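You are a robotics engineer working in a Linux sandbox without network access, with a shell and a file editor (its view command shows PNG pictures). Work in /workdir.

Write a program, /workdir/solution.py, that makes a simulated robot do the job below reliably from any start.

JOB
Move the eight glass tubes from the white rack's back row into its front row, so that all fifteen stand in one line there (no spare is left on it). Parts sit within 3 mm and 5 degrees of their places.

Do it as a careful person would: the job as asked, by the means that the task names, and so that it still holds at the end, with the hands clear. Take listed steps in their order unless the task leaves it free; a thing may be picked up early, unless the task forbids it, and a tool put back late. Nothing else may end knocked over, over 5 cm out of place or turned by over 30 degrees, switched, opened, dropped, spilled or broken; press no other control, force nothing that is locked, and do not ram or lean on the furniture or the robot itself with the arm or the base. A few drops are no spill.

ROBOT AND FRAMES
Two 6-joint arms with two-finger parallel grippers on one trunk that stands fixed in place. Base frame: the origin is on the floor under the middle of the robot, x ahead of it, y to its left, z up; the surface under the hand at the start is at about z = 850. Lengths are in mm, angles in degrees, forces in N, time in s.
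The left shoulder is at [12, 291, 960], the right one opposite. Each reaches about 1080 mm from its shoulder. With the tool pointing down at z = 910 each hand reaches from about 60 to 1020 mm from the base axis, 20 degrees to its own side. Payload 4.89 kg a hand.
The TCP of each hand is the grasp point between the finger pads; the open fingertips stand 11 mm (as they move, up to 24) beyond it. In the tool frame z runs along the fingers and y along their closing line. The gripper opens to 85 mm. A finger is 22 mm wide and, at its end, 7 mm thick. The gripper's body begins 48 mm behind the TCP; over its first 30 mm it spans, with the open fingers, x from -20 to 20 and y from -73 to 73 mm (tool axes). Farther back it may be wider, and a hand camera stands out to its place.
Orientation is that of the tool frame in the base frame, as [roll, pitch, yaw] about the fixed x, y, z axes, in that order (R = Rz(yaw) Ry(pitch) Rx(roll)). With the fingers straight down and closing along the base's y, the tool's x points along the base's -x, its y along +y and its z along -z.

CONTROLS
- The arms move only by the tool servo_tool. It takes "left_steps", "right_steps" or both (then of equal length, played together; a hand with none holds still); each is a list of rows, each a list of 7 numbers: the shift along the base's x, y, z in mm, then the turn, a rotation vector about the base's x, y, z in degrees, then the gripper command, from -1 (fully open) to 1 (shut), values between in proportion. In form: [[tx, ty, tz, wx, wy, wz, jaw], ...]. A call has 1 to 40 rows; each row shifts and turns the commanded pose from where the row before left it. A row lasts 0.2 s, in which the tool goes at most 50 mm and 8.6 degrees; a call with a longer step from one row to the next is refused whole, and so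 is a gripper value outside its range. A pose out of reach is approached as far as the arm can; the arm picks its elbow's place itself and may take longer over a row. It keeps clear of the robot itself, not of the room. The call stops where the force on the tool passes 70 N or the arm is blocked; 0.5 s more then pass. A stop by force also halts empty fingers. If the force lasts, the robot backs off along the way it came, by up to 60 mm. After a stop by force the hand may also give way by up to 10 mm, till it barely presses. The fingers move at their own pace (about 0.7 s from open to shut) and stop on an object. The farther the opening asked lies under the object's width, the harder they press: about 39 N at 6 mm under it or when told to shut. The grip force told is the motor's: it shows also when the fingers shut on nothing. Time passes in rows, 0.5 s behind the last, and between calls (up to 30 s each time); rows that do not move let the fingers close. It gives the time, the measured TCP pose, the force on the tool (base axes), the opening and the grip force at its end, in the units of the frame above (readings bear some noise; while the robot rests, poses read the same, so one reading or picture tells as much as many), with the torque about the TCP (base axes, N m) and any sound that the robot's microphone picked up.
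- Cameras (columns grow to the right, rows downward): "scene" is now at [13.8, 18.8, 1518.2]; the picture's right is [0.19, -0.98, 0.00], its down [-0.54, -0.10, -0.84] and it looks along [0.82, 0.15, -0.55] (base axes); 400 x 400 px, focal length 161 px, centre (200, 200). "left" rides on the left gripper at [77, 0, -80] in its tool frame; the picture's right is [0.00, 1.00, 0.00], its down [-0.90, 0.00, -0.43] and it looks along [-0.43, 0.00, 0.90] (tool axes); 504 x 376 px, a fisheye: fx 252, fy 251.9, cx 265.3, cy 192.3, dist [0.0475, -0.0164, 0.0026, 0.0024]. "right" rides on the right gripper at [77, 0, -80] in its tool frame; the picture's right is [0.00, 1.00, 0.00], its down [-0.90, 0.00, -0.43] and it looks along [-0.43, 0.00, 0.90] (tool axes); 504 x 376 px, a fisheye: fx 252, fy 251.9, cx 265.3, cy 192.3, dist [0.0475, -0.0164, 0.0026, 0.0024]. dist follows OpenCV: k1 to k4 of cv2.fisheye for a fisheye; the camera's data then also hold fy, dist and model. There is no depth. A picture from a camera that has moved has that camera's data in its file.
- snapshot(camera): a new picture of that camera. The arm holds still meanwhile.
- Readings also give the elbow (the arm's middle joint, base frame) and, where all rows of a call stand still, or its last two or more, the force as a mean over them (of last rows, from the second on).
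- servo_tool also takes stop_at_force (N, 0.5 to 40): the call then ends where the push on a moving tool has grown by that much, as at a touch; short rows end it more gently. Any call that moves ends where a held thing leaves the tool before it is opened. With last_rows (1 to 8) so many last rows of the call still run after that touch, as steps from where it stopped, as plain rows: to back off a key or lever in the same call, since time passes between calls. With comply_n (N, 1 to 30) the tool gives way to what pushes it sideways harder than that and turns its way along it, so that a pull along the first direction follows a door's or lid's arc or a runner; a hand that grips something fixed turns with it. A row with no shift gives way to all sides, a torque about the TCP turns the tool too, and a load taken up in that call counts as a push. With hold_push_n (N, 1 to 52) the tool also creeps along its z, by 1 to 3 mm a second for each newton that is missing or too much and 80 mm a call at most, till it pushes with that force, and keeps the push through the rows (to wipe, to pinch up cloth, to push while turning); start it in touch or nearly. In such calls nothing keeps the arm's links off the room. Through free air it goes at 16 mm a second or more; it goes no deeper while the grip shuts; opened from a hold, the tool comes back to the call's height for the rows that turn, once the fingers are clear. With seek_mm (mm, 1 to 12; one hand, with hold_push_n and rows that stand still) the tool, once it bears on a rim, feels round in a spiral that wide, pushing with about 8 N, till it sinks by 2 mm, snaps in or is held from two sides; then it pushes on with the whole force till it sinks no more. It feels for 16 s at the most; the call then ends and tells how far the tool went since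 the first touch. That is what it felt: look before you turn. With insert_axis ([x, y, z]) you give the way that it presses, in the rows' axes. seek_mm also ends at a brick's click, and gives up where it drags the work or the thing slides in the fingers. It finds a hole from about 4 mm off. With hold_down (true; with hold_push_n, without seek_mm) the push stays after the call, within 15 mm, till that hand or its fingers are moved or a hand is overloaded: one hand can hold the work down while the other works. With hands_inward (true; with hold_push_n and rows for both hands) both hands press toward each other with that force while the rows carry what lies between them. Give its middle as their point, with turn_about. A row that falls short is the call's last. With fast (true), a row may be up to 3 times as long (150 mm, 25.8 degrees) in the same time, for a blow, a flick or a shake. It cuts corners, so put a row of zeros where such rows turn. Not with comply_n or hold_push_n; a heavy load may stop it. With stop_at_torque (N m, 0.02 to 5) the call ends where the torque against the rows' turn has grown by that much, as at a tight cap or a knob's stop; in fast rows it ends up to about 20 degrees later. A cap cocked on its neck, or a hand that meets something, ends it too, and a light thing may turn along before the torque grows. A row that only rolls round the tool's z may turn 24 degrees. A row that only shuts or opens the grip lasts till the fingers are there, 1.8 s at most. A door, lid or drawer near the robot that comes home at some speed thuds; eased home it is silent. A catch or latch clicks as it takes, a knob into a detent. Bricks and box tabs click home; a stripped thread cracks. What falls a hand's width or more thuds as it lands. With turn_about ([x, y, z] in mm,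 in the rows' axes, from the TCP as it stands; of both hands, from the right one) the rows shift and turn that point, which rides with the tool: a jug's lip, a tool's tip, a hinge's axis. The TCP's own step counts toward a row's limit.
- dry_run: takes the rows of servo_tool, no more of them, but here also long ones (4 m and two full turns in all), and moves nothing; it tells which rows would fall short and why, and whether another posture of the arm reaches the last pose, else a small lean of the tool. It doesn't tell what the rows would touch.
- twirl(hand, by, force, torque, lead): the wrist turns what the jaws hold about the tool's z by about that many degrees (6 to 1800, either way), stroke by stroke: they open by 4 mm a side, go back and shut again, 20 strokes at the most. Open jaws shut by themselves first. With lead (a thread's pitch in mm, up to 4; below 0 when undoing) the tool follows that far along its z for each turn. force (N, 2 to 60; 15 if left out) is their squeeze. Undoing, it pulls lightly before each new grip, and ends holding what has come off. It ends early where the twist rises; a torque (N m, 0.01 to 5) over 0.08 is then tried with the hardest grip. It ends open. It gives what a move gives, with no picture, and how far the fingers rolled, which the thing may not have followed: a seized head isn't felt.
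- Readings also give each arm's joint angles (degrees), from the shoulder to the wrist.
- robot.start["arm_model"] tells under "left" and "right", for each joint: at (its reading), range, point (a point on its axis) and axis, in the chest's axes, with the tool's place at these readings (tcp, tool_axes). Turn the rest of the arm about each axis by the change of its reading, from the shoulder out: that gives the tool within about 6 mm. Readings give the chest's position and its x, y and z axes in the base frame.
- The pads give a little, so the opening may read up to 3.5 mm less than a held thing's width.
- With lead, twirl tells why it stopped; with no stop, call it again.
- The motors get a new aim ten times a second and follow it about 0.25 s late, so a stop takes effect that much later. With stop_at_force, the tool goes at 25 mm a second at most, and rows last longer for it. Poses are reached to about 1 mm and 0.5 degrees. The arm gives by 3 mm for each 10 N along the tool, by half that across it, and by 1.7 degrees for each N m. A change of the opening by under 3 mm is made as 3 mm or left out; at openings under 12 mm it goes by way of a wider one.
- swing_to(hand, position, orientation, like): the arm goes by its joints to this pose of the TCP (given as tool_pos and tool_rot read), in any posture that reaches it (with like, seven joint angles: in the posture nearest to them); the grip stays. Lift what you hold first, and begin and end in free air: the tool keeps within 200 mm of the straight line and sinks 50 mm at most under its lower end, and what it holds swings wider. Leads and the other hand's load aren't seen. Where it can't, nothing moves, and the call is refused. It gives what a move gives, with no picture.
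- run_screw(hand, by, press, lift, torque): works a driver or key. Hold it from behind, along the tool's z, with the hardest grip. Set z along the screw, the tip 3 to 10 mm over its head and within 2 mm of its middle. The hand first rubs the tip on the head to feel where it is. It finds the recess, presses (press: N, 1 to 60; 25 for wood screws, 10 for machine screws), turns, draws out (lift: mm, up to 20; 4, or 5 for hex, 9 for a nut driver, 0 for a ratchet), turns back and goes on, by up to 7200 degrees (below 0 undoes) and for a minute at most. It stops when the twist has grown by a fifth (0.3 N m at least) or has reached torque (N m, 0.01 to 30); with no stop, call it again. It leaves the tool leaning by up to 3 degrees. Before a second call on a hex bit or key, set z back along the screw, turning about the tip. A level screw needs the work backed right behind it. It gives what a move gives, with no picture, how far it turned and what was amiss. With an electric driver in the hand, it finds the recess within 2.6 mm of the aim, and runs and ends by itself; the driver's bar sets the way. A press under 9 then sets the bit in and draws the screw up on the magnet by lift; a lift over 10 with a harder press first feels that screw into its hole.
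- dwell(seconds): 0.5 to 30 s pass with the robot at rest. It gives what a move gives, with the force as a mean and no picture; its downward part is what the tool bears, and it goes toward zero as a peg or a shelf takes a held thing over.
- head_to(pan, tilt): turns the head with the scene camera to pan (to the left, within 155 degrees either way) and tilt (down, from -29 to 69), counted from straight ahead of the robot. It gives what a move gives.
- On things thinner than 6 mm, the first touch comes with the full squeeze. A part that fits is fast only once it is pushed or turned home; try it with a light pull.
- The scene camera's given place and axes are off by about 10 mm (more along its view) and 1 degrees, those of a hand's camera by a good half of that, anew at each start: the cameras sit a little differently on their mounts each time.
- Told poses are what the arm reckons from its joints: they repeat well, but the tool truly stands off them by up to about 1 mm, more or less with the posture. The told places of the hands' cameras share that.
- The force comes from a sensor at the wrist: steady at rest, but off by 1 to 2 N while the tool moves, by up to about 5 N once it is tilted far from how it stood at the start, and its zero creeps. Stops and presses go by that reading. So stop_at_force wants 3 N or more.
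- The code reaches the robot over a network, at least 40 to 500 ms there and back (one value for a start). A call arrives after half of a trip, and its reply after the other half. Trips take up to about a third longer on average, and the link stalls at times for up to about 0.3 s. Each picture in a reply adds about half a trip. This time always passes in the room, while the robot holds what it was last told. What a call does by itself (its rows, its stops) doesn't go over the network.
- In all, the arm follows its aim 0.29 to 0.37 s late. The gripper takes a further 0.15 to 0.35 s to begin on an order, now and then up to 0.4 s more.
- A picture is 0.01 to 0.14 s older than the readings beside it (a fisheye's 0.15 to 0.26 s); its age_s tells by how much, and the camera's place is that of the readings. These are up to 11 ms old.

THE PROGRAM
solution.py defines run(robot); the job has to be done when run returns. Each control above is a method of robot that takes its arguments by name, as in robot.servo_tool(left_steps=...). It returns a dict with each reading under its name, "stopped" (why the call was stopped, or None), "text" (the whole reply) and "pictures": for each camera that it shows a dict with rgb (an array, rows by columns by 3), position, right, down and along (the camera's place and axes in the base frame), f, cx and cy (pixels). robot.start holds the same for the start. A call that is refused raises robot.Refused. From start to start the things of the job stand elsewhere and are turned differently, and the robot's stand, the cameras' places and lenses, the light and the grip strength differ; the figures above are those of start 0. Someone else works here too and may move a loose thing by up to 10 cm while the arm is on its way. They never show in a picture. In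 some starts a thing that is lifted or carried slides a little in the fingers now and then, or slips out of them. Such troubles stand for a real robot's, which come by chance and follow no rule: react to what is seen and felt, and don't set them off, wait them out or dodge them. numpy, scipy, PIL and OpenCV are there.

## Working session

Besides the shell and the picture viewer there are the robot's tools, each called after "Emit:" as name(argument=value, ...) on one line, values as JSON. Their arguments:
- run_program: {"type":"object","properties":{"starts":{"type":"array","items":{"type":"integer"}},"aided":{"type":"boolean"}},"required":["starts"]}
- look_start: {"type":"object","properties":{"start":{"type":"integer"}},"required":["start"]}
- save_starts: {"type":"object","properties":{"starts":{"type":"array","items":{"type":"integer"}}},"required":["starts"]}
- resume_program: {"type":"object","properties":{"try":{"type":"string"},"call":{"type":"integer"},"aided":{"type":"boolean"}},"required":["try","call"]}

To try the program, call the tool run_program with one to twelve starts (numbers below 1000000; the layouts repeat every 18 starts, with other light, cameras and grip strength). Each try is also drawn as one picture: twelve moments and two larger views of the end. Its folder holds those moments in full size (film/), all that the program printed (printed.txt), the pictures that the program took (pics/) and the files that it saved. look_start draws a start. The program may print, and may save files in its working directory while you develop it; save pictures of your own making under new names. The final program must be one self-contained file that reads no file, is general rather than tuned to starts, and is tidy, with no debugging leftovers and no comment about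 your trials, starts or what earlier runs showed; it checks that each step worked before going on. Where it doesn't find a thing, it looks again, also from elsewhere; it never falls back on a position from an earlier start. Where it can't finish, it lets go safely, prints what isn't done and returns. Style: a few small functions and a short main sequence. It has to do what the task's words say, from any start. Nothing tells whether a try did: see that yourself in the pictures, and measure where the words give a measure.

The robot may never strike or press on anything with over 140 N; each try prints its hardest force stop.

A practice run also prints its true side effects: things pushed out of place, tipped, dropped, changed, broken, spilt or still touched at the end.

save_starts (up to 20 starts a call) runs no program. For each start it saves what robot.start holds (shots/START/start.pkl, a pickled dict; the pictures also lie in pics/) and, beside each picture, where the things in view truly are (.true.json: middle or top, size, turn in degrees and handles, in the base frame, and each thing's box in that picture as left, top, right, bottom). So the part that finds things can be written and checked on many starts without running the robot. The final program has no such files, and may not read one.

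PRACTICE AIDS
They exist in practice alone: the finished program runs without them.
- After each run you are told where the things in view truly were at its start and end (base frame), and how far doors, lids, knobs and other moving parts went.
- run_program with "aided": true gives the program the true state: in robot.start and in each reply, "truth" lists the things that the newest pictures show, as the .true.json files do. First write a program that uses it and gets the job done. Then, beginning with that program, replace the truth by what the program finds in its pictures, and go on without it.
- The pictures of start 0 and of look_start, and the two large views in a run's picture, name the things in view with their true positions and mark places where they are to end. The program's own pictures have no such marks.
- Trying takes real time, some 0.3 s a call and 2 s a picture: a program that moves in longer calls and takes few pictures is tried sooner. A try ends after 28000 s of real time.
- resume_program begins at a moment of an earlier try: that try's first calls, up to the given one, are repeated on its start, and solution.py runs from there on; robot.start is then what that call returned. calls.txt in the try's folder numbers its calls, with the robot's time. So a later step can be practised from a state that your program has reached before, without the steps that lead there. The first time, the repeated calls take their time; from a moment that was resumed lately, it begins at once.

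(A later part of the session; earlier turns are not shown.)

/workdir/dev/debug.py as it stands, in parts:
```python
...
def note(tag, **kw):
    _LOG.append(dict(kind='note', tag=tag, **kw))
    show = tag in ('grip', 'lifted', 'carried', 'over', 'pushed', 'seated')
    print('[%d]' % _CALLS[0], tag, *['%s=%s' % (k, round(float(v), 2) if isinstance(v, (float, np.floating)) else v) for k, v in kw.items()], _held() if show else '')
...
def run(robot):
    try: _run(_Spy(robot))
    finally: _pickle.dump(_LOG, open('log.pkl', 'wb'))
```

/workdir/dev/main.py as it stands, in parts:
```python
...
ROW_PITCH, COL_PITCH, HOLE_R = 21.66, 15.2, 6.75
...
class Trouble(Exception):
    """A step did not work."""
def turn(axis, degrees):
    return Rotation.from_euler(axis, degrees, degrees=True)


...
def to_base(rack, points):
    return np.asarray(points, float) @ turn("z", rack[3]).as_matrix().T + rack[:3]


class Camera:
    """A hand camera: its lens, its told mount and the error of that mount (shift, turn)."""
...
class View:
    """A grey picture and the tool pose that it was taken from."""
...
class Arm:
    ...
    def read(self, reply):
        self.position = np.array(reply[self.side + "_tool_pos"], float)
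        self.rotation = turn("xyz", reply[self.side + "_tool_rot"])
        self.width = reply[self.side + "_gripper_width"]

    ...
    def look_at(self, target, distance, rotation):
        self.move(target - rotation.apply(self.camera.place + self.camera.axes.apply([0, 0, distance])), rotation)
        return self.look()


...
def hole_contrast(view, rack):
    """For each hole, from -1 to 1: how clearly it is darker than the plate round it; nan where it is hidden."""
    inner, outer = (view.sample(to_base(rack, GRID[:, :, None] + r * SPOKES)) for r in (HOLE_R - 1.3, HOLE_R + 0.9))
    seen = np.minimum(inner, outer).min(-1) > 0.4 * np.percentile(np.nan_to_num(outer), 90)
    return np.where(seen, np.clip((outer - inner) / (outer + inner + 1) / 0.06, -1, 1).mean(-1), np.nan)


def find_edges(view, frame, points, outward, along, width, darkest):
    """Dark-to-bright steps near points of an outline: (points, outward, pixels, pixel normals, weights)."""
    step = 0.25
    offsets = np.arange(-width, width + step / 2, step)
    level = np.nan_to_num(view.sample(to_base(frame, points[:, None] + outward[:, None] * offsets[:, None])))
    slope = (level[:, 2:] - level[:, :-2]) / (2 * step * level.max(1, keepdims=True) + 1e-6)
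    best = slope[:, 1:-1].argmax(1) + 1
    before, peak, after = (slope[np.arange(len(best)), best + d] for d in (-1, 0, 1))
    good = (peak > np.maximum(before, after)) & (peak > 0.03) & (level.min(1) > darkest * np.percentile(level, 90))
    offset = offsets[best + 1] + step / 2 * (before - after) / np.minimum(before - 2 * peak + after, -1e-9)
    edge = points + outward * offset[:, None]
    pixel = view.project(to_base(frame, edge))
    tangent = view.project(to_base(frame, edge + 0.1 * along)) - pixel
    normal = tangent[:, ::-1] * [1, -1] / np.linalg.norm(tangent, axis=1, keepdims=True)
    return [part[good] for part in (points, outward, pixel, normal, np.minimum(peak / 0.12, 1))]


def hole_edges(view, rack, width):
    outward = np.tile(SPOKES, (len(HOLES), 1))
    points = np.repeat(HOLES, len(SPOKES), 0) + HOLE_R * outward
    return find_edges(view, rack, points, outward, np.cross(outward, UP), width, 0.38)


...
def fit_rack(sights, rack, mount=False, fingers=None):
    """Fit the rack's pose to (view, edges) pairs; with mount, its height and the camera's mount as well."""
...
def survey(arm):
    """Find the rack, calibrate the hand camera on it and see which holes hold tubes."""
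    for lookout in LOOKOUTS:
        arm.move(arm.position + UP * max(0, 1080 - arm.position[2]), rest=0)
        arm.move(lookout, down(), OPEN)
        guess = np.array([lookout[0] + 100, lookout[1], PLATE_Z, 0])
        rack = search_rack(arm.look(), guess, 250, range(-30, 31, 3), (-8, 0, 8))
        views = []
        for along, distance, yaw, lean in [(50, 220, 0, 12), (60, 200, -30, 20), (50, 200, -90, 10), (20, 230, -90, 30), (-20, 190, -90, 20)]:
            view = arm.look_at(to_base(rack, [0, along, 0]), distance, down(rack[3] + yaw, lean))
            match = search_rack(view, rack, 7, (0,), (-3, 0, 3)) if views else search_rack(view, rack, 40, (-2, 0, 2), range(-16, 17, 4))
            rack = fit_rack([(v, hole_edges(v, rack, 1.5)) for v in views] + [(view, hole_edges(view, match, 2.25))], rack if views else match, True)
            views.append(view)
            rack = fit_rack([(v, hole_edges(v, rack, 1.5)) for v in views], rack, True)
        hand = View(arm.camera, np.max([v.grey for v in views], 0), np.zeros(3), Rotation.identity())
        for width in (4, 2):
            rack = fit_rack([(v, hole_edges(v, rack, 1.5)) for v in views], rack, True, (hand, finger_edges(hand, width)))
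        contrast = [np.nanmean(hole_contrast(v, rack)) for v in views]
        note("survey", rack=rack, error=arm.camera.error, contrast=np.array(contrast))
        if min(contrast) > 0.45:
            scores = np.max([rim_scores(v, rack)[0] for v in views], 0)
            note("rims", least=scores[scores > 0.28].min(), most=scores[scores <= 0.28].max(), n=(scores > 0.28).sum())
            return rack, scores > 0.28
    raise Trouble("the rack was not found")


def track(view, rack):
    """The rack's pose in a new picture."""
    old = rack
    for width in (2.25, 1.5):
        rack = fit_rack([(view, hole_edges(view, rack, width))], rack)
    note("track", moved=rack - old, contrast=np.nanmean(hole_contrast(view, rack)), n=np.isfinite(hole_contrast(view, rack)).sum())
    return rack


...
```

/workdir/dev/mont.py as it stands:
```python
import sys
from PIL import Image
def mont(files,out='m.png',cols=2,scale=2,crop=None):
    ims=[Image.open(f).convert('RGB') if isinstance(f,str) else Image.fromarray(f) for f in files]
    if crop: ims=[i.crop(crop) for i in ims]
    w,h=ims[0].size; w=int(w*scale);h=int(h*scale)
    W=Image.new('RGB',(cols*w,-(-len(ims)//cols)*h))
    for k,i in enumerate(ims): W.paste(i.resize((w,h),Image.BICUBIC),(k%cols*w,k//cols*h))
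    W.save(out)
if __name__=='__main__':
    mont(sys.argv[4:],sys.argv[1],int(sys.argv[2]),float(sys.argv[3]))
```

Emit:
run_program(starts=[0,2,17,9], aided=true)

```text
start 0: the program ran to its end; ended at 232 s after 149 calls; force stops 0; side effects: none; picture: runs/007_start0/film.png
truly, at the start (base frame, mm): glass test tube middle [797.0, 6.0, 937.0], turned -90.0 degrees; glass test tube middle [797.0, -9.0, 937.0], turned -90.0 degrees; glass test tube middle [797.0, -24.0, 937.0], turned -90.0 degrees; glass test tube middle [797.0, -39.0, 937.0], turned -90.0 degrees; glass test tube middle [797.0, -54.0, 937.0], turned -90.0 degrees; glass test tube middle [797.0, -70.0, 937.0], turned -90.0 degrees; glass test tube middle [732.0, -131.0, 937.0], turned -90.0 degrees; glass test tube middle [732.0, -146.0, 937.0], turned -90.0 degrees; glass test tube middle [732.0, -161.0, 937.0], turned -90.0 degrees; glass test tube middle [732.0, -176.0, 937.0], turned -90.0 degrees; glass test tube middle [732.0, -192.0, 937.0], turned -90.0 degrees; glass test tube middle [732.0, -206.0, 937.0], turned -90.0 degrees; glass test tube middle [783.0, 432.0, 905.0], turned -113.0 degrees; glass test tube middle [762.0, 385.0, 905.0], turned -113.0 degrees; white test tube rack middle [764.0, -91.0, 908.0], turned -90.0 degrees; blank tube middle [719.0, 347.0, 905.0], turned -113.0 degrees
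truly, at the end (base frame, mm): glass test tube middle [731.0, -101.0, 937.0], turned -90.0 degrees; glass test tube middle [732.0, -85.0, 937.0], turned -90.0 degrees; glass test tube middle [732.0, -70.0, 937.0], turned -90.0 degrees; glass test tube middle [732.0, -54.0, 937.0], turned -90.0 degrees; glass test tube middle [732.0, -39.0, 937.0], turned -90.0 degrees; glass test tube middle [732.0, -24.0, 937.0], turned -90.0 degrees; glass test tube middle [732.0, -9.0, 937.0], turned -90.0 degrees; glass test tube middle [732.0, 6.0, 937.0], turned -90.0 degrees; glass test tube middle [732.0, -115.0, 937.0], turned -90.0 degrees; glass test tube middle [732.0, -130.0, 937.0], turned -90.0 degrees; glass test tube middle [732.0, -146.0, 937.0], turned -90.0 degrees; glass test tube middle [732.0, -161.0, 937.0], turned -90.0 degrees; glass test tube middle [732.0, -176.0, 937.0], turned -90.0 degrees; glass test tube middle [733.0, -191.0, 937.0], turned -90.0 degrees; glass test tube middle [733.0, -206.0, 937.0], turned -90.0 degrees; glass test tube middle [783.0, 432.0, 905.0], turned -113.0 degrees
[-0.08 -0.68  1.08]  | tube-tip [ -0.56  -1.35 -22.53] tilt 1
[90] track moved=[-0.08 -0.29  0.    0.07] contrast=0.7 n=38 
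[90] seated score=0.55 shift=[-0.5  1.5 34.5]  | tube-tip [ -0.56  -0.45 -71.23] tilt 1
[90] transfer source=(3, 5) target=(0, 2) lean=20 
[92] track moved=[-0.04  0.31  0.   -0.05] contrast=0.86 n=46 
[92] rim score=0.37 shift=[ 2.   0.5 34.5] 
[94] grip width=11.5  | tube-tip [ -0.06  -1.61 -26.9 ] tilt 1
[95] lifted width=11.5  | tube-tip [ -0.02  -1.51 -27.01] tilt 1
[98] carried width=11.5  | tube-tip [ -0.76  -1.11 -26.  ] tilt 0
[99] track moved=[ 0.02 -0.04  0.   -0.02] contrast=0.84 n=43 
[101] over  | tube-tip [ -0.86  -1.21 -26.8 ] tilt 0
[102] pushed left=[0.74 0.23 0.99]  | tube-tip [ -0.16  -1.31 -27.3 ] tilt 0
[105] track moved=[ 0.1  -0.31  0.    0.05] contrast=0.73 n=38 
[105] seated score=0.39 shift=[ 1.   0.5 34.5]  | tube-tip [ -0.06  -0.41 -70.7 ] tilt 1
[105] transfer source=(3, 6) target=(0, 1) lean=20 
[107] track moved=[-0.31  0.23  0.   -0.03] contrast=0.86 n=48 
[107] rim score=0.4 shift=[ 2.   0.5 34.5] 
[109] grip width=11.5  | tube-tip [  0.34  -0.91 -26.8 ] tilt 0
[110] lifted width=11.5  | tube-tip [  0.24  -0.71 -26.1 ] tilt 0
[113] carried width=11.5  | tube-tip [ -0.16  -0.91 -26.2 ] tilt 0
[114] track moved=[ 0.4  -0.08  0.   -0.01] contrast=0.83 n=41 
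[116] over  | tube-tip [ -0.06  -1.21 -26.5 ] tilt 0
[117] pushed left=[ 1.   -0.1   0.39]  | tube-tip [ -0.56  -1.01 -26.7 ] tilt 0
[120] track moved=[-0.3   0.09  0.   -0.01] contrast=0.7 n=37 
[120] seated score=0.58 shift=[ 0.5  1.  34.5]  | tube-tip [ -0.36  -1.01 -69.7 ] tilt 0
[120] transfer source=(3, 7) target=(0, 0) lean=25 
[122] track moved=[ 0.36  0.3   0.   -0.01] contrast=0.89 n=48 
[122] rim score=0.46 shift=[ 1.5  0.5 34.5] 
[124] grip width=11.5  | tube-tip [ -0.39  -0.6  -34.63] tilt 1
[125] lifted width=11.5  | tube-tip [ -0.39  -0.5  -34.43] tilt 1
[128] carried width=11.5  | tube-tip [ -0.79  -0.8  -34.13] tilt 1
[129] track moved=[-0.06 -0.13  0.   -0.05] contrast=0.73 n=50 
[131] over  | tube-tip [ -0.79  -0.9  -34.63] tilt 1
[132] pushed left=[ 0.88 -0.27 -0.74]  | tube-tip [ -0.59  -0.86 -34.85] tilt 1
[135] track moved=[ 0.09 -0.52  0.    0.1 ] contrast=0.61 n=36 
[135] seated score=0.53 shift=[ 1.   1.  34.5]  | tube-tip [ -0.81  -1.06 -69.45] tilt 1
[149] survey rack=[ 764.13 -100.35  952.65    0.04] error=[-2.1   4.68 -2.7   0.22 -0.22 -0.69] contrast=[0.89 0.81 0.87 0.88 0.88] 
[149] rims least=0.48 most=0.15 n=15 
done

start 2: the program ran to its end; ended at 70 s after 45 calls; force stops 0; side effects: tube is still touched; picture: runs/007_start2/film.png
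truly, at the start (base frame, mm): glass test tube middle [847.0, 6.0, 937.0], turned -90.0 degrees; glass test tube middle [847.0, -9.0, 937.0], turned -90.0 degrees; glass test tube middle [847.0, -24.0, 937.0], turned -90.0 degrees; glass test tube middle [847.0, -39.0, 937.0], turned -90.0 degrees; glass test tube middle [847.0, -54.0, 937.0], turned -90.0 degrees; glass test tube middle [847.0, -70.0, 937.0], turned -90.0 degrees; glass test tube middle [847.0, -85.0, 937.0], turned -90.0 degrees; glass test tube middle [782.0, -115.0, 937.0], turned -90.0 degrees; glass test tube middle [782.0, -131.0, 937.0], turned -90.0 degrees; glass test tube middle [782.0, -146.0, 937.0], turned -90.0 degrees; glass test tube middle [782.0, -161.0, 937.0], turned -90.0 degrees; glass test tube middle [782.0, -176.0, 937.0], turned -90.0 degrees; glass test tube middle [782.0, -192.0, 937.0], turned -90.0 degrees; glass test tube middle [782.0, -206.0, 937.0], turned -90.0 degrees; glass test tube middle [846.0, 368.0, 905.0], turned -64.0 degrees; tube stopper middle [812.0, 381.0, 957.0], turned -64.0 degrees
truly, at the end (base frame, mm): glass test tube middle [782.0, -176.0, 1003.0], turned -90.0 degrees; glass test tube middle [844.0, -11.0, 937.0], turned -93.0 degrees; glass test tube middle [844.0, -27.0, 937.0], turned -93.0 degrees; glass test tube middle [843.0, -41.0, 937.0], turned -93.0 degrees; glass test tube middle [842.0, -58.0, 937.0], turned -93.0 degrees; glass test tube middle [842.0, -72.0, 937.0], turned -93.0 degrees; glass test tube middle [839.0, -88.0, 937.0], turned -93.0 degrees; glass test tube middle [839.0, -103.0, 937.0], turned -93.0 degrees; glass test tube middle [775.0, -115.0, 937.0], turned -93.0 degrees; glass test tube middle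 [773.0, -129.0, 937.0], turned -93.0 degrees; glass test tube middle [772.0, -145.0, 937.0], turned -93.0 degrees; glass test tube middle [771.0, -160.0, 937.0], turned -93.0 degrees; glass test tube middle [771.0, -175.0, 937.0], turned -93.0 degrees; glass test tube middle [770.0, -190.0, 937.0], turned -93.0 degrees; glass test tube middle [769.0, -205.0, 937.0], turned -93.0 degrees; glass test tube middle [823.0, 415.0, 905.0], turned -64.0 degrees
[14] survey rack=[814.17 -99.44 952.25   0.26] error=[11.43  2.33 -4.79  0.27 -0.11  0.24] contrast=[0.85 0.78 0.83 0.74 0.87] 
[14] rims least=0.34 most=0.13 n=14 
[15] transfer source=(3, 0) target=(0, 12) lean=35 
[17] track moved=[0.15 0.11 0.   0.03] contrast=0.45 n=51 
[17] rim score=0.04 shift=[ 2.   1.  34.5] 
[19] grip width=11.5  | tube-tip [ -0.28  -1.97 -34.69] tilt 0
[20] lifted width=11.5  | tube-tip [ -0.08  -2.07 -34.19] tilt 0
[23] carried width=11.5  | tube-tip [  0.42  -0.94 -34.44] tilt 1
[24] track moved=[-1.13 -0.07  0.    0.62] contrast=-0.14 n=30 
[26] over  | tube-tip [  0.23  -1.6  -34.86] tilt 1
[27] pushed left=[ 0.11  0.32 65.29]  | tube-tip [  0.03  -1.4  -34.56] tilt 1
[29] pushed left=[-0.19 -0.78 65.09]  | tube-tip [  0.33  -1.3  -34.36] tilt 1
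[31] pushed left=[ 0.41  0.52 64.99]  | tube-tip [ -0.27  -1.6  -34.26] tilt 1
[33] pushed left=[-0.49  0.52 65.29]  | tube-tip [  0.58  -1.6  -34.56] tilt 1
[35] pushed left=[ 0.21 -1.48 65.09]  | tube-tip [ -0.07  -1.6  -34.36] tilt 0
[37] pushed left=[-0.39  0.82 65.09]  | tube-tip [ -0.47  -1.9  -34.36] tilt 1
[39] pushed left=[ 0.11 -1.08 64.99]  | tube-tip [  0.03  -1.   -34.26] tilt 0
[41] pushed left=[ 0.41  0.82 65.29]  | tube-tip [ -0.27  -0.9  -34.56] tilt 0
[43] pushed left=[-0.59 -0.68 64.99]  | tube-tip [ -0.27  -1.4  -34.26] tilt 0
[45] pushed left=[ 0.41  0.62 64.99]  | tube-tip [ -0.27  -0.7  -34.26] tilt 0
Not done: the tube does not go in

start 17: the program ran to its end; ended at 60 s after 45 calls; force stops 0; side effects: tube is still touched; picture: runs/007_start17/film.png
truly, at the start (base frame, mm): glass test tube middle [747.0, -70.0, 937.0], turned -90.0 degrees; glass test tube middle [747.0, -85.0, 937.0], turned -90.0 degrees; glass test tube middle [747.0, -100.0, 937.0], turned -90.0 degrees; glass test tube middle [682.0, -115.0, 937.0], turned -90.0 degrees; glass test tube middle [682.0, -130.0, 937.0], turned -90.0 degrees; glass test tube middle [682.0, -145.0, 937.0], turned -90.0 degrees; glass test tube middle [682.0, -161.0, 937.0], turned -90.0 degrees; glass test tube middle [682.0, -176.0, 937.0], turned -90.0 degrees; glass test tube middle [682.0, -191.0, 937.0], turned -90.0 degrees; glass test tube middle [683.0, -206.0, 937.0], turned -90.0 degrees; glass test tube middle [698.0, 320.0, 905.0], turned -82.0 degrees; glass test tube middle [705.0, 269.0, 905.0], turned -82.0 degrees; tube stopper middle [676.0, 292.0, 957.0], turned -82.0 degrees; tube stopper middle [673.0, 318.0, 957.0], turned -82.0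 degrees; tube stopper middle [669.0, 344.0, 957.0], turned -82.0 degrees; blank tube middle [687.0, 214.0, 905.0], turned -82.0 degrees
truly, at the end (base frame, mm): glass test tube middle [682.0, -192.0, 1003.0], turned -90.0 degrees; glass test tube middle [744.0, -11.0, 937.0], turned -93.0 degrees; glass test tube middle [743.0, -27.0, 937.0], turned -93.0 degrees; glass test tube middle [741.0, -42.0, 937.0], turned -93.0 degrees; glass test tube middle [742.0, -57.0, 937.0], turned -93.0 degrees; glass test tube middle [740.0, -73.0, 937.0], turned -93.0 degrees; glass test tube middle [739.0, -88.0, 937.0], turned -93.0 degrees; glass test tube middle [738.0, -103.0, 937.0], turned -93.0 degrees; glass test tube middle [673.0, -114.0, 937.0], turned -93.0 degrees; glass test tube middle [672.0, -129.0, 937.0], turned -93.0 degrees; glass test tube middle [671.0, -144.0, 937.0], turned -93.0 degrees; glass test tube middle [670.0, -160.0, 937.0], turned -93.0 degrees; glass test tube middle [670.0, -175.0, 937.0], turned -93.0 degrees; glass test tube middle [669.0, -190.0, 937.0], turned -93.0 degrees; glass test tube middle [668.0, -205.0, 937.0], turned -93.0 degrees; glass test tube middle [698.0, 320.0, 905.0], turned -82.0 degrees
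[14] survey rack=[714.4  -99.76 951.76   0.24] error=[ 0.8   2.42 -4.67 -0.27 -0.02 -0.09] contrast=[0.91 0.86 0.85 0.8  0.88] 
[14] rims least=0.35 most=0.23 n=14 
[15] transfer source=(3, 0) target=(0, 13) lean=15 
[17] track moved=[-0.23 -0.13  0.   -0.04] contrast=0.66 n=35 
[17] rim score=0.11 shift=[ 2.   1.  34.5] 
[19] grip width=11.6  | tube-tip [ -1.11  -0.89 -34.92] tilt 1
[20] lifted width=11.6  | tube-tip [ -0.77  -0.99 -34.62] tilt 1
[23] carried width=11.6  | tube-tip [ -0.69  -1.69 -34.52] tilt 0
[24] track moved=[ 0.34 -0.67  0.   -0.73] contrast=0.01 n=27 
[26] over  | tube-tip [ -0.71  -1.09 -34.42] tilt 0
[27] pushed left=[ 1.36 -0.38 65.56]  | tube-tip [ -0.61  -0.79 -34.32] tilt 0
[29] pushed left=[-0.84 -0.08 65.76]  | tube-tip [ -0.41  -1.05 -34.53] tilt 0
[31] pushed left=[ 1.16  0.12 65.46]  | tube-tip [ -0.41  -1.29 -34.22] tilt 0
[33] pushed left=[-1.14 -0.38 65.76]  | tube-tip [ -0.11  -0.79 -34.52] tilt 0
[35] pushed left=[ 1.26  0.42 65.36]  | tube-tip [ -0.51  -1.59 -34.12] tilt 0
[37] pushed left=[-0.64  0.72 65.46]  | tube-tip [ -0.61  -0.89 -34.22] tilt 0
[39] pushed left=[ 0.16 -1.08 65.56]  | tube-tip [ -0.41  -1.09 -34.32] tilt 0
[41] pushed left=[-0.24  0.02 65.46]  | tube-tip [ -1.01  -1.19 -34.22] tilt 0
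[43] pushed left=[-0.64  0.32 65.66]  | tube-tip [ -0.61  -1.49 -34.42] tilt 0
[45] pushed left=[ 0.96 -0.58 65.76]  | tube-tip [ -0.21  -1.59 -34.52] tilt 0
Not done: the tube does not go in

start 9: the program ran to its end; ended at 61 s after 45 calls; force stops 0; side effects: tube is still touched; tube is still touched; picture: runs/007_start9/film.png
truly, at the start (base frame, mm): glass test tube middle [847.0, 206.0, 937.0], turned -90.0 degrees; glass test tube middle [847.0, 191.0, 937.0], turned -90.0 degrees; glass test tube middle [847.0, 176.0, 937.0], turned -90.0 degrees; glass test tube middle [847.0, 161.0, 937.0], turned -90.0 degrees; glass test tube middle [847.0, 146.0, 937.0], turned -90.0 degrees; glass test tube middle [847.0, 130.0, 937.0], turned -90.0 degrees; glass test tube middle [847.0, 115.0, 937.0], turned -90.0 degrees; glass test tube middle [847.0, 100.0, 937.0], turned -90.0 degrees; glass test tube middle [782.0, 69.0, 937.0], turned -90.0 degrees; glass test tube middle [782.0, 54.0, 937.0], turned -90.0 degrees; glass test tube middle [782.0, 39.0, 937.0], turned -90.0 degrees; glass test tube middle [782.0, 24.0, 937.0], turned -90.0 degrees; glass test tube middle [782.0, 8.0, 937.0], turned -90.0 degrees; glass test tube middle [783.0, -6.0, 937.0], turned -90.0 degrees
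truly, at the end (base frame, mm): glass test tube middle [782.0, -8.0, 1016.0], turned -90.0 degrees; glass test tube middle [781.0, -24.0, 1016.0], turned -90.0 degrees; glass test tube middle [844.0, 172.0, 937.0], turned -93.0 degrees; glass test tube middle [843.0, 157.0, 937.0], turned -93.0 degrees; glass test tube middle [842.0, 143.0, 937.0], turned -93.0 degrees; glass test tube middle [840.0, 127.0, 937.0], turned -93.0 degrees; glass test tube middle [839.0, 111.0, 937.0], turned -93.0 degrees; glass test tube middle [839.0, 96.0, 937.0], turned -93.0 degrees; glass test tube middle [773.0, 85.0, 937.0], turned -93.0 degrees; glass test tube middle [773.0, 70.0, 937.0], turned -93.0 degrees; glass test tube middle [772.0, 55.0, 937.0], turned -93.0 degrees; glass test tube middle [771.0, 40.0, 937.0], turned -93.0 degrees; glass test tube middle [771.0, 24.0, 937.0], turned -93.0 degrees; glass test tube middle [770.0, 9.0, 937.0], turned -93.0 degrees; glass test tube middle [769.0, -6.0, 937.0], turned -93.0 degrees; glass test tube middle [875.0, 630.0, 905.0], turned -88.0 degrees
[14] survey rack=[814.19  84.48 952.57  -0.07] error=[-3.75 -0.11 -2.62 -0.47 -0.42  0.67] contrast=[0.64 0.68 0.8  0.81 0.81] 
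[14] rims least=0.43 most=0.15 n=14 
[15] transfer source=(3, 0) target=(0, 14) lean=10 
[17] track moved=[-0.02  0.55  0.    0.04] contrast=0.73 n=32 
[17] rim score=0.4 shift=[ 1.5  0.  34.5] 
[19] grip width=11.6  | tube-tip [ -0.29  -3.83 -35.16] tilt 0
[20] lifted width=11.6  | tube-tip [ -0.05  -4.23 -34.46] tilt 0
[23] carried width=11.6  | tube-tip [ -1.04  -3.49 -34.87] tilt 1
[24] track moved=[-0.65 -0.4   0.    0.01] contrast=-0.08 n=29 
[26] over  | tube-tip [ -0.68  -3.51 -34.39] tilt 1
[27] pushed left=[-0.4   0.55 77.99]  | tube-tip [ -0.64  -3.55 -34.58] tilt 0
[29] pushed left=[ 0.2  -1.05 77.89]  | tube-tip [ -0.17  -3.99 -34.47] tilt 0
[31] pushed left=[ 1.    0.25 78.09]  | tube-tip [ -0.97  -3.25 -34.68] tilt 0
[33] pushed left=[-1.3  -0.05 77.89]  | tube-tip [ -0.7   -3.95 -34.48] tilt 0
[35] pushed left=[ 0.1  -0.65 77.99]  | tube-tip [ -1.07  -3.39 -34.57] tilt 0
[37] pushed left=[-0.2   0.55 77.89]  | tube-tip [ -0.77  -3.59 -34.47] tilt 0
[39] pushed left=[ 0.   -0.45 77.99]  | tube-tip [ -0.97  -3.59 -34.57] tilt 0
[41] pushed left=[ 1.1   0.95 77.89]  | tube-tip [ -1.07  -3.99 -34.47] tilt 0
[43] pushed left=[-1.3  -0.65 77.89]  | tube-tip [ -0.67  -3.35 -34.48] tilt 0
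[45] pushed left=[ 1.1  -0.25 77.79]  | tube-tip [ -1.07  -3.79 -34.37] tilt 0
Not done: the tube does not go in
```

```bash
cd /workdir && grep -v transfer runs/007_start0/printed.txt | head -70; cat > dev/lg.py <<'E'
import sys,pickle,importlib.util; sys.path.insert(0,'dev')
import numpy as np
np.set_printoptions(precision=2,suppress=True,linewidth=220)
from mont import mont
import main as S
from main import *
def load(path):
    log=pickle.load(open(path+'/log.pkl','rb')); cams={}; out=[]
    for e in log:
        if e['kind']=='snapshot':
            side=e['args']['camera']; st=e['reply']['state']; pic=e['reply']['pictures'][side]
            if side=='scene': continue
            p,R=np.array(st[side+'_tool_pos'],float),turn('xyz',st[side+'_tool_rot'])
            cams.setdefault(side,Camera(pic,p,R))
            v=View(cams[side],cv2.GaussianBlur(pic['rgb'].astype(np.float32).mean(2),(0,0),0.6),p,R); v.rgb=pic['rgb']; v.n=e['n']; v.side=side; v.truth=e['reply'].get('truth'); v.state=st
            out.append(v)
    notes=[e for e in log if e['kind']=='note']
    return out,notes,cams,log
E
python3 - <<'E'
import sys; sys.path.insert(0,'/workdir/dev')
from lg import *
V,N,C,_=load('runs/007_start0')
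print([(v.n,v.side) for v in V])
mont([v.rgb for v in V if v.n in(17,24,25,30,62,69,70,75,122,129,130,135)],cols=4,scale=1)
E
```

```text
[14] survey rack=[ 763.84 -100.4   952.59    0.19] error=[-2.27  4.63 -2.45  0.28 -0.24 -0.71] contrast=[0.9  0.83 0.89 0.87 0.88] 
[14] rims least=0.47 most=0.11 n=15 
[17] track moved=[ 0.09  0.06  0.   -0.03] contrast=0.76 n=37 
[17] rim score=0.2 shift=[ 2.   0.  34.5] 
[19] grip width=11.5  | tube-tip [  0.49  -1.95 -35.68] tilt 1
[20] lifted width=11.5  | tube-tip [  0.49  -2.15 -35.08] tilt 1
[23] carried width=11.5  | tube-tip [  0.19  -1.25 -35.48] tilt 1
[24] track moved=[ 0.02  0.02  0.   -0.02] contrast=0.76 n=50 
[26] over  | tube-tip [  0.09  -1.25 -34.68] tilt 1
[27] pushed left=[ 0.16 -0.19  0.27]  | tube-tip [  0.39  -1.15 -34.88] tilt 1
[30] track moved=[-0.01 -0.05  0.    0.01] contrast=0.74 n=46 
[30] seated score=0.63 shift=[-2.   0.5 34.5]  | tube-tip [ -0.11  -1.25 -69.88] tilt 1
[32] track moved=[-0.09  0.48  0.   -0.03] contrast=0.79 n=38 
[32] rim score=0.32 shift=[ 2.   0.5 34.5] 
[34] grip width=11.5  | tube-tip [ -0.41  -1.75 -23.98] tilt 1
[35] lifted width=11.5  | tube-tip [ -0.41  -1.65 -23.68] tilt 1
[38] carried width=11.5  | tube-tip [ -0.21  -1.59 -23.57] tilt 0
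[39] track moved=[ 0.06 -0.56  0.    0.01] contrast=0.78 n=45 
[41] over  | tube-tip [ -0.51  -1.59 -23.47] tilt 0
[42] pushed left=[ 0.33 -0.98 -0.64]  | tube-tip [ -0.71  -1.49 -23.87] tilt 0
[45] track moved=[0.15 0.3  0.   0.02] contrast=0.72 n=43 
[45] seated score=0.21 shift=[ 1.   0.5 34.5]  | tube-tip [  0.69  -1.19 -69.07] tilt 1
[47] track moved=[-0.13 -0.23  0.   -0.03] contrast=0.81 n=38 
[47] rim score=0.16 shift=[ 1.5  0.  34.5] 
[49] grip width=11.5  | tube-tip [ -0.51  -1.59 -23.07] tilt 0
[50] lifted width=11.5  | tube-tip [  0.03  -1.43 -22.46] tilt 0
[53] carried width=11.5  | tube-tip [  0.09  -1.69 -22.77] tilt 0
[54] track moved=[ 0.07 -0.11  0.    0.01] contrast=0.79 n=43 
[56] over  | tube-tip [  0.09  -1.69 -22.27] tilt 0
[57] pushed left=[ 0.68 -0.24 -1.34]  | tube-tip [ -0.11  -1.39 -23.17] tilt 0
[60] track moved=[-0.04  0.04  0.    0.01] contrast=0.73 n=40 
[60] seated score=0.11 shift=[ 0.5  0.5 34.5]  | tube-tip [  0.39  -1.49 -68.87] tilt 1
[62] track moved=[-0.37  0.1   0.   -0.  ] contrast=0.82 n=41 
[62] rim score=0.15 shift=[ 2.   1.5 34.5] 
[64] grip width=11.5  | tube-tip [ -0.56  -0.99 -24.22] tilt 1
[65] lifted width=11.5  | tube-tip [ -0.76  -0.59 -24.22] tilt 1
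[68] carried width=11.5  | tube-tip [ -0.76  -0.59 -23.52] tilt 1
[69] track moved=[ 0.42 -0.02  0.   -0.04] contrast=0.8 n=44 
[71] over  | tube-tip [ -0.26  -0.79 -23.12] tilt 1
[72] pushed left=[ 0.78 -0.31 -1.32]  | tube-tip [ -0.26  -0.45 -24.13] tilt 1
[75] track moved=[-0.18 -0.02  0.    0.04] contrast=0.72 n=41 
[75] seated score=0.36 shift=[ 0.   1.5 34.5]  | tube-tip [ -0.36  -0.75 -68.03] tilt 1
[77] track moved=[ 0.04 -0.02  0.   -0.02] contrast=0.84 n=43 
[77] rim score=0.12 shift=[ 0.5  1.5 34.5] 
[79] grip width=11.5  | tube-tip [ -0.16  -1.15 -22.93] tilt 1
[80] lifted width=11.5  | tube-tip [ -0.16  -0.99 -22.02] tilt 1
[83] carried width=11.5  | tube-tip [ -0.76  -1.75 -22.13] tilt 1
[84] track moved=[ 0.28  0.09  0.   -0.06] contrast=0.82 n=42 
[86] over  | tube-tip [ -0.66  -1.75 -22.13] tilt 1
[87] pushed left=[-0.08 -0.68  1.08]  | tube-tip [ -0.56  -1.35 -22.53] tilt 1
[90] track moved=[-0.08 -0.29  0.    0.07] contrast=0.7 n=38 
[90] seated score=0.55 shift=[-0.5  1.5 34.5]  | tube-tip [ -0.56  -0.45 -71.23] tilt 1
[92] track moved=[-0.04  0.31  0.   -0.05] contrast=0.86 n=46 
[92] rim score=0.37 shift=[ 2.   0.5 34.5] 
[94] grip width=11.5  | tube-tip [ -0.06  -1.61 -26.9 ] tilt 1
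[95] lifted width=11.5  | tube-tip [ -0.02  -1.51 -27.01] tilt 1
[98] carried width=11.5  | tube-tip [ -0.76  -1.11 -26.  ] tilt 0
[99] track moved=[ 0.02 -0.04  0.   -0.02] contrast=0.84 n=43 
[101] over  | tube-tip [ -0.86  -1.21 -26.8 ] tilt 0
[102] pushed left=[0.74 0.23 0.99]  | tube-tip [ -0.16  -1.31 -27.3 ] tilt 0
[105] track moved=[ 0.1  -0.31  0.    0.05] contrast=0.73 n=38 
[105] seated score=0.39 shift=[ 1.   0.5 34.5]  | tube-tip [ -0.06  -0.41 -70.7 ] tilt 1
[107] track moved=[-0.31  0.23  0.   -0.03] contrast=0.86 n=48 
[107] rim score=0.4 shift=[ 2.   0.5 34.5] 
[109] grip width=11.5  | tube-tip [  0.34  -0.91 -26.8 ] tilt 0
[110] lifted width=11.5  | tube-tip [  0.24  -0.71 -26.1 ] tilt 0
[113] carried width=11.5  | tube-tip [ -0.16  -0.91 -26.2 ] tilt 0
[114] track moved=[ 0.4  -0.08  0.   -0.01] contrast=0.83 n=41 
[116] over  | tube-tip [ -0.06  -1.21 -26.5 ] tilt 0
[117] pushed left=[ 1.   -0.1   0.39]  | tube-tip [ -0.56  -1.01 -26.7 ] tilt 0
[(4, 'left'), (6, 'left'), (8, 'left'), (10, 'left'), (12, 'left'), (14, 'left'), (17, 'left'), (24, 'left'), (25, 'right'), (30, 'left'), (32, 'left'), (39, 'left'), (40, 'right'), (45, 'left'), (47, 'left'), (54, 'left'), (55, 'right'), (60, 'left'), (62, 'left'), (69, 'left'), (70, 'right'), (75, 'left'), (77, 'left'), (84, 'left'), (85, 'right'), (90, 'left'), (92, 'left'), (99, 'left'), (100, 'right'), (105, 'left'), (107, 'left'), (114, 'left'), (115, 'right'), (120, 'left'), (122, 'left'), (129, 'left'), (130, 'right'), (135, 'left'), (139, 'left'), (141, 'left'), (143, 'left'), (145, 'left'), (147, 'left'), (149, 'left')]
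```

View /workdir/m.png

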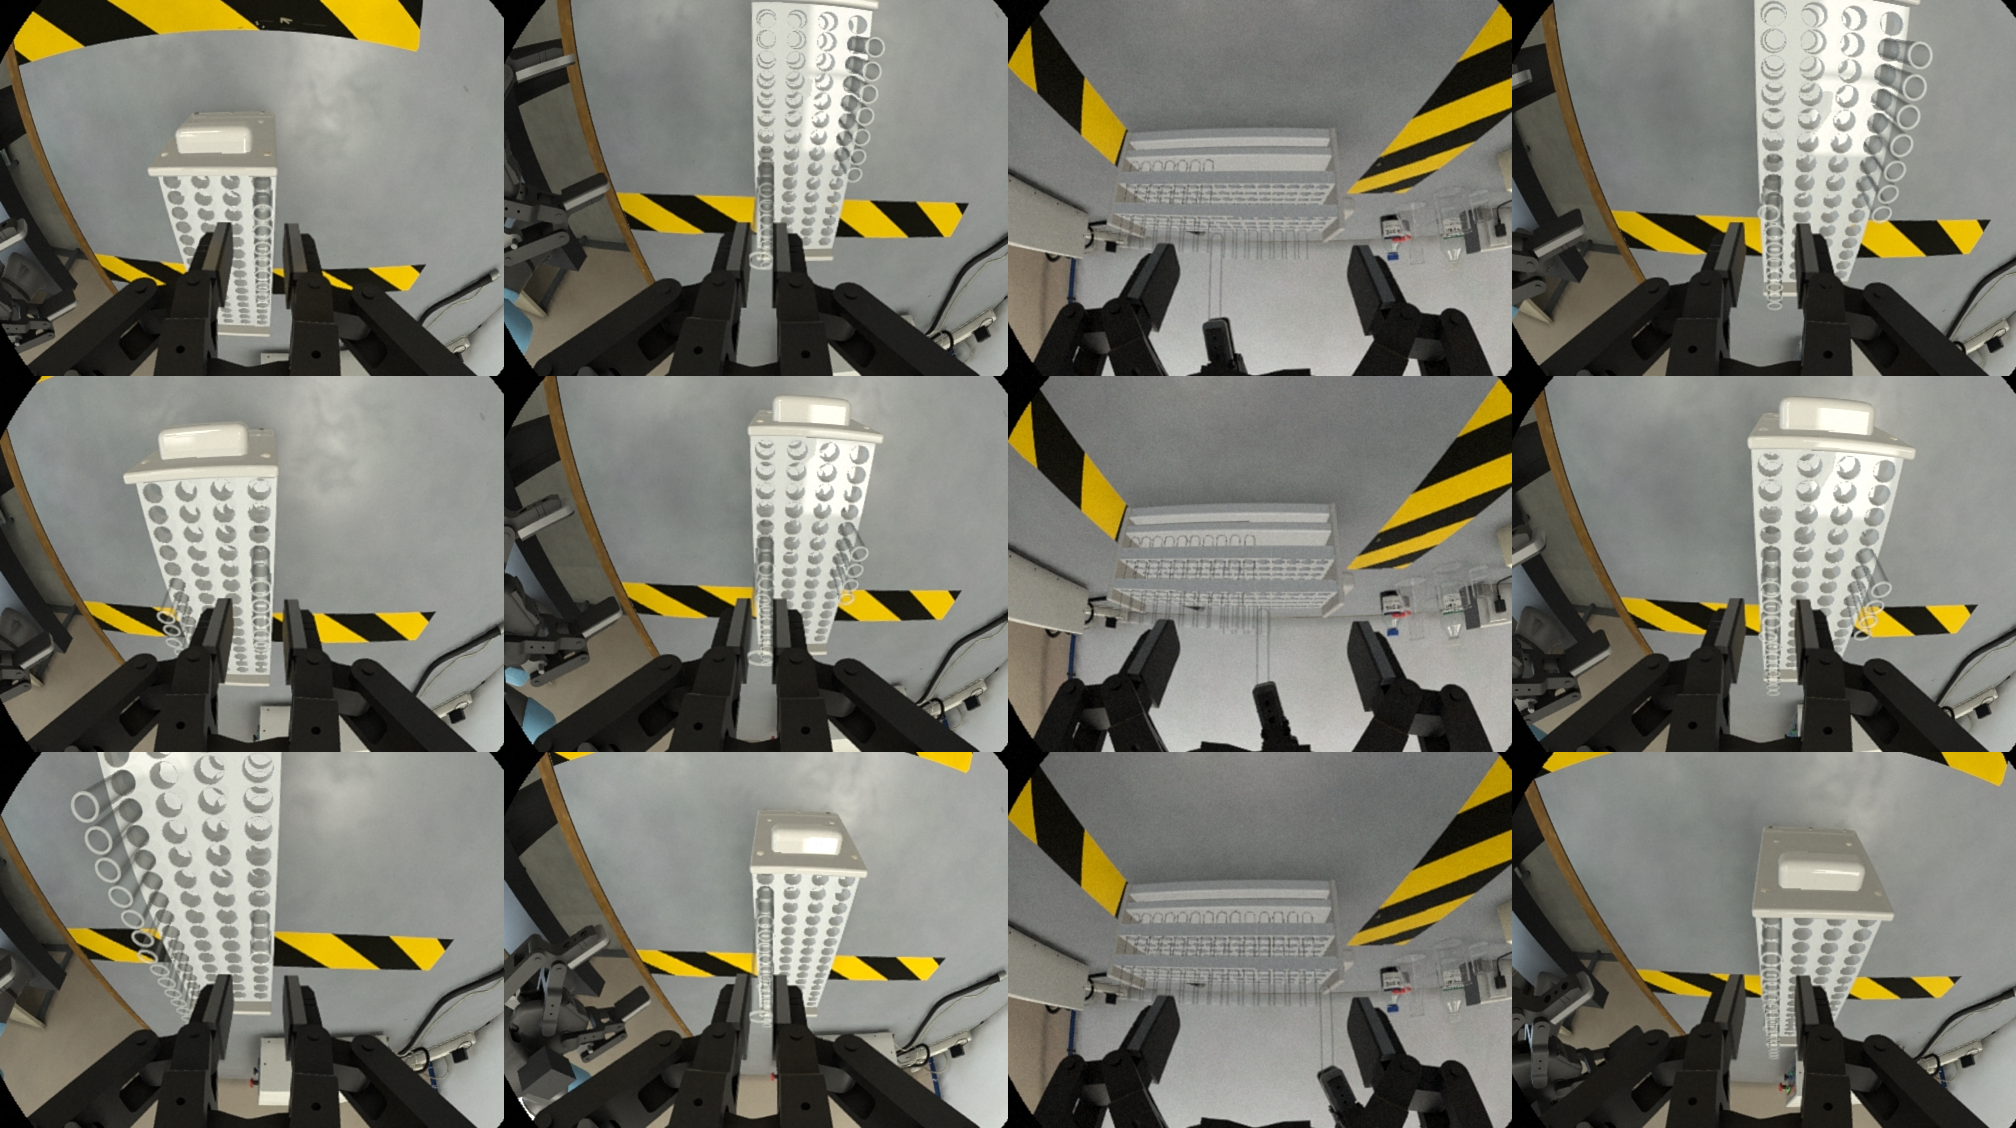

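```bash
cd /workdir && python3 - <<'E'
import re
s=open('dev/main.py').read()
s=s.replace('''def find_edges(''','''def best_count(views, rack):
    """The rack's pose, shifted by a row or column if its outermost holes fit the pictures better so."""
    def fit(shift):
        return sum(np.nansum(hole_contrast(view, np.r_[to_base(rack, shift), rack[3]])) for view in views) - np.any(shift)
    shifts = [[row * ROW_PITCH, col * COL_PITCH, 0] for row in (-1, 0, 1) for col in (-1, 0, 1)]
    note("count", fits=np.array([fit(s) - fit([0, 0, 0]) for s in shifts]).round(1)[[1, 3, 5, 7]])
    return np.r_[to_base(rack, max(shifts, key=fit)), rack[3]]


def find_edges(''')
s=s.replace('''for along, distance, yaw, lean in [(50, 220, 0, 12), (60, 200, -30, 20), (50, 200, -90, 10), (20, 230, -90, 30), (-20, 190, -90, 20)]:
            view = arm.look_at(to_base(rack, [0, along, 0]),''','''for x, y, distance, yaw, lean in [(0, 30, 220, 0, 12), (25, -30, 190, 90, -35), (0, 60, 200, -30, 20), (20, 50, 200, -90, 15), (0, 20, 230, -90, 30)]:
            view = arm.look_at(to_base(rack, [x, y, 0]),''')
s=s.replace('''            rack = fit_rack([(v, hole_edges(v, rack, 1.5)) for v in views], rack, True)
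        hand''','''            rack = best_count(views, fit_rack([(v, hole_edges(v, rack, 1.5)) for v in views], rack, True))
        hand''')
s=s.replace('''    note("track", moved''','''    if not np.allclose(best_count([view], rack), rack) or np.nanmean(hole_contrast(view, rack)) < 0.35:
        raise Trouble("the rack has moved")
    note("track", moved''')
open('dev/main.py','w').write(s)
d=open('dev/debug.py').read()
d=d.replace("    finally: _pickle","    finally: print('.\\n'*40); _pickle")
open('dev/debug.py','w').write(d)
E
cat dev/main.py dev/debug.py > solution.py
```

```text
(no output)
```

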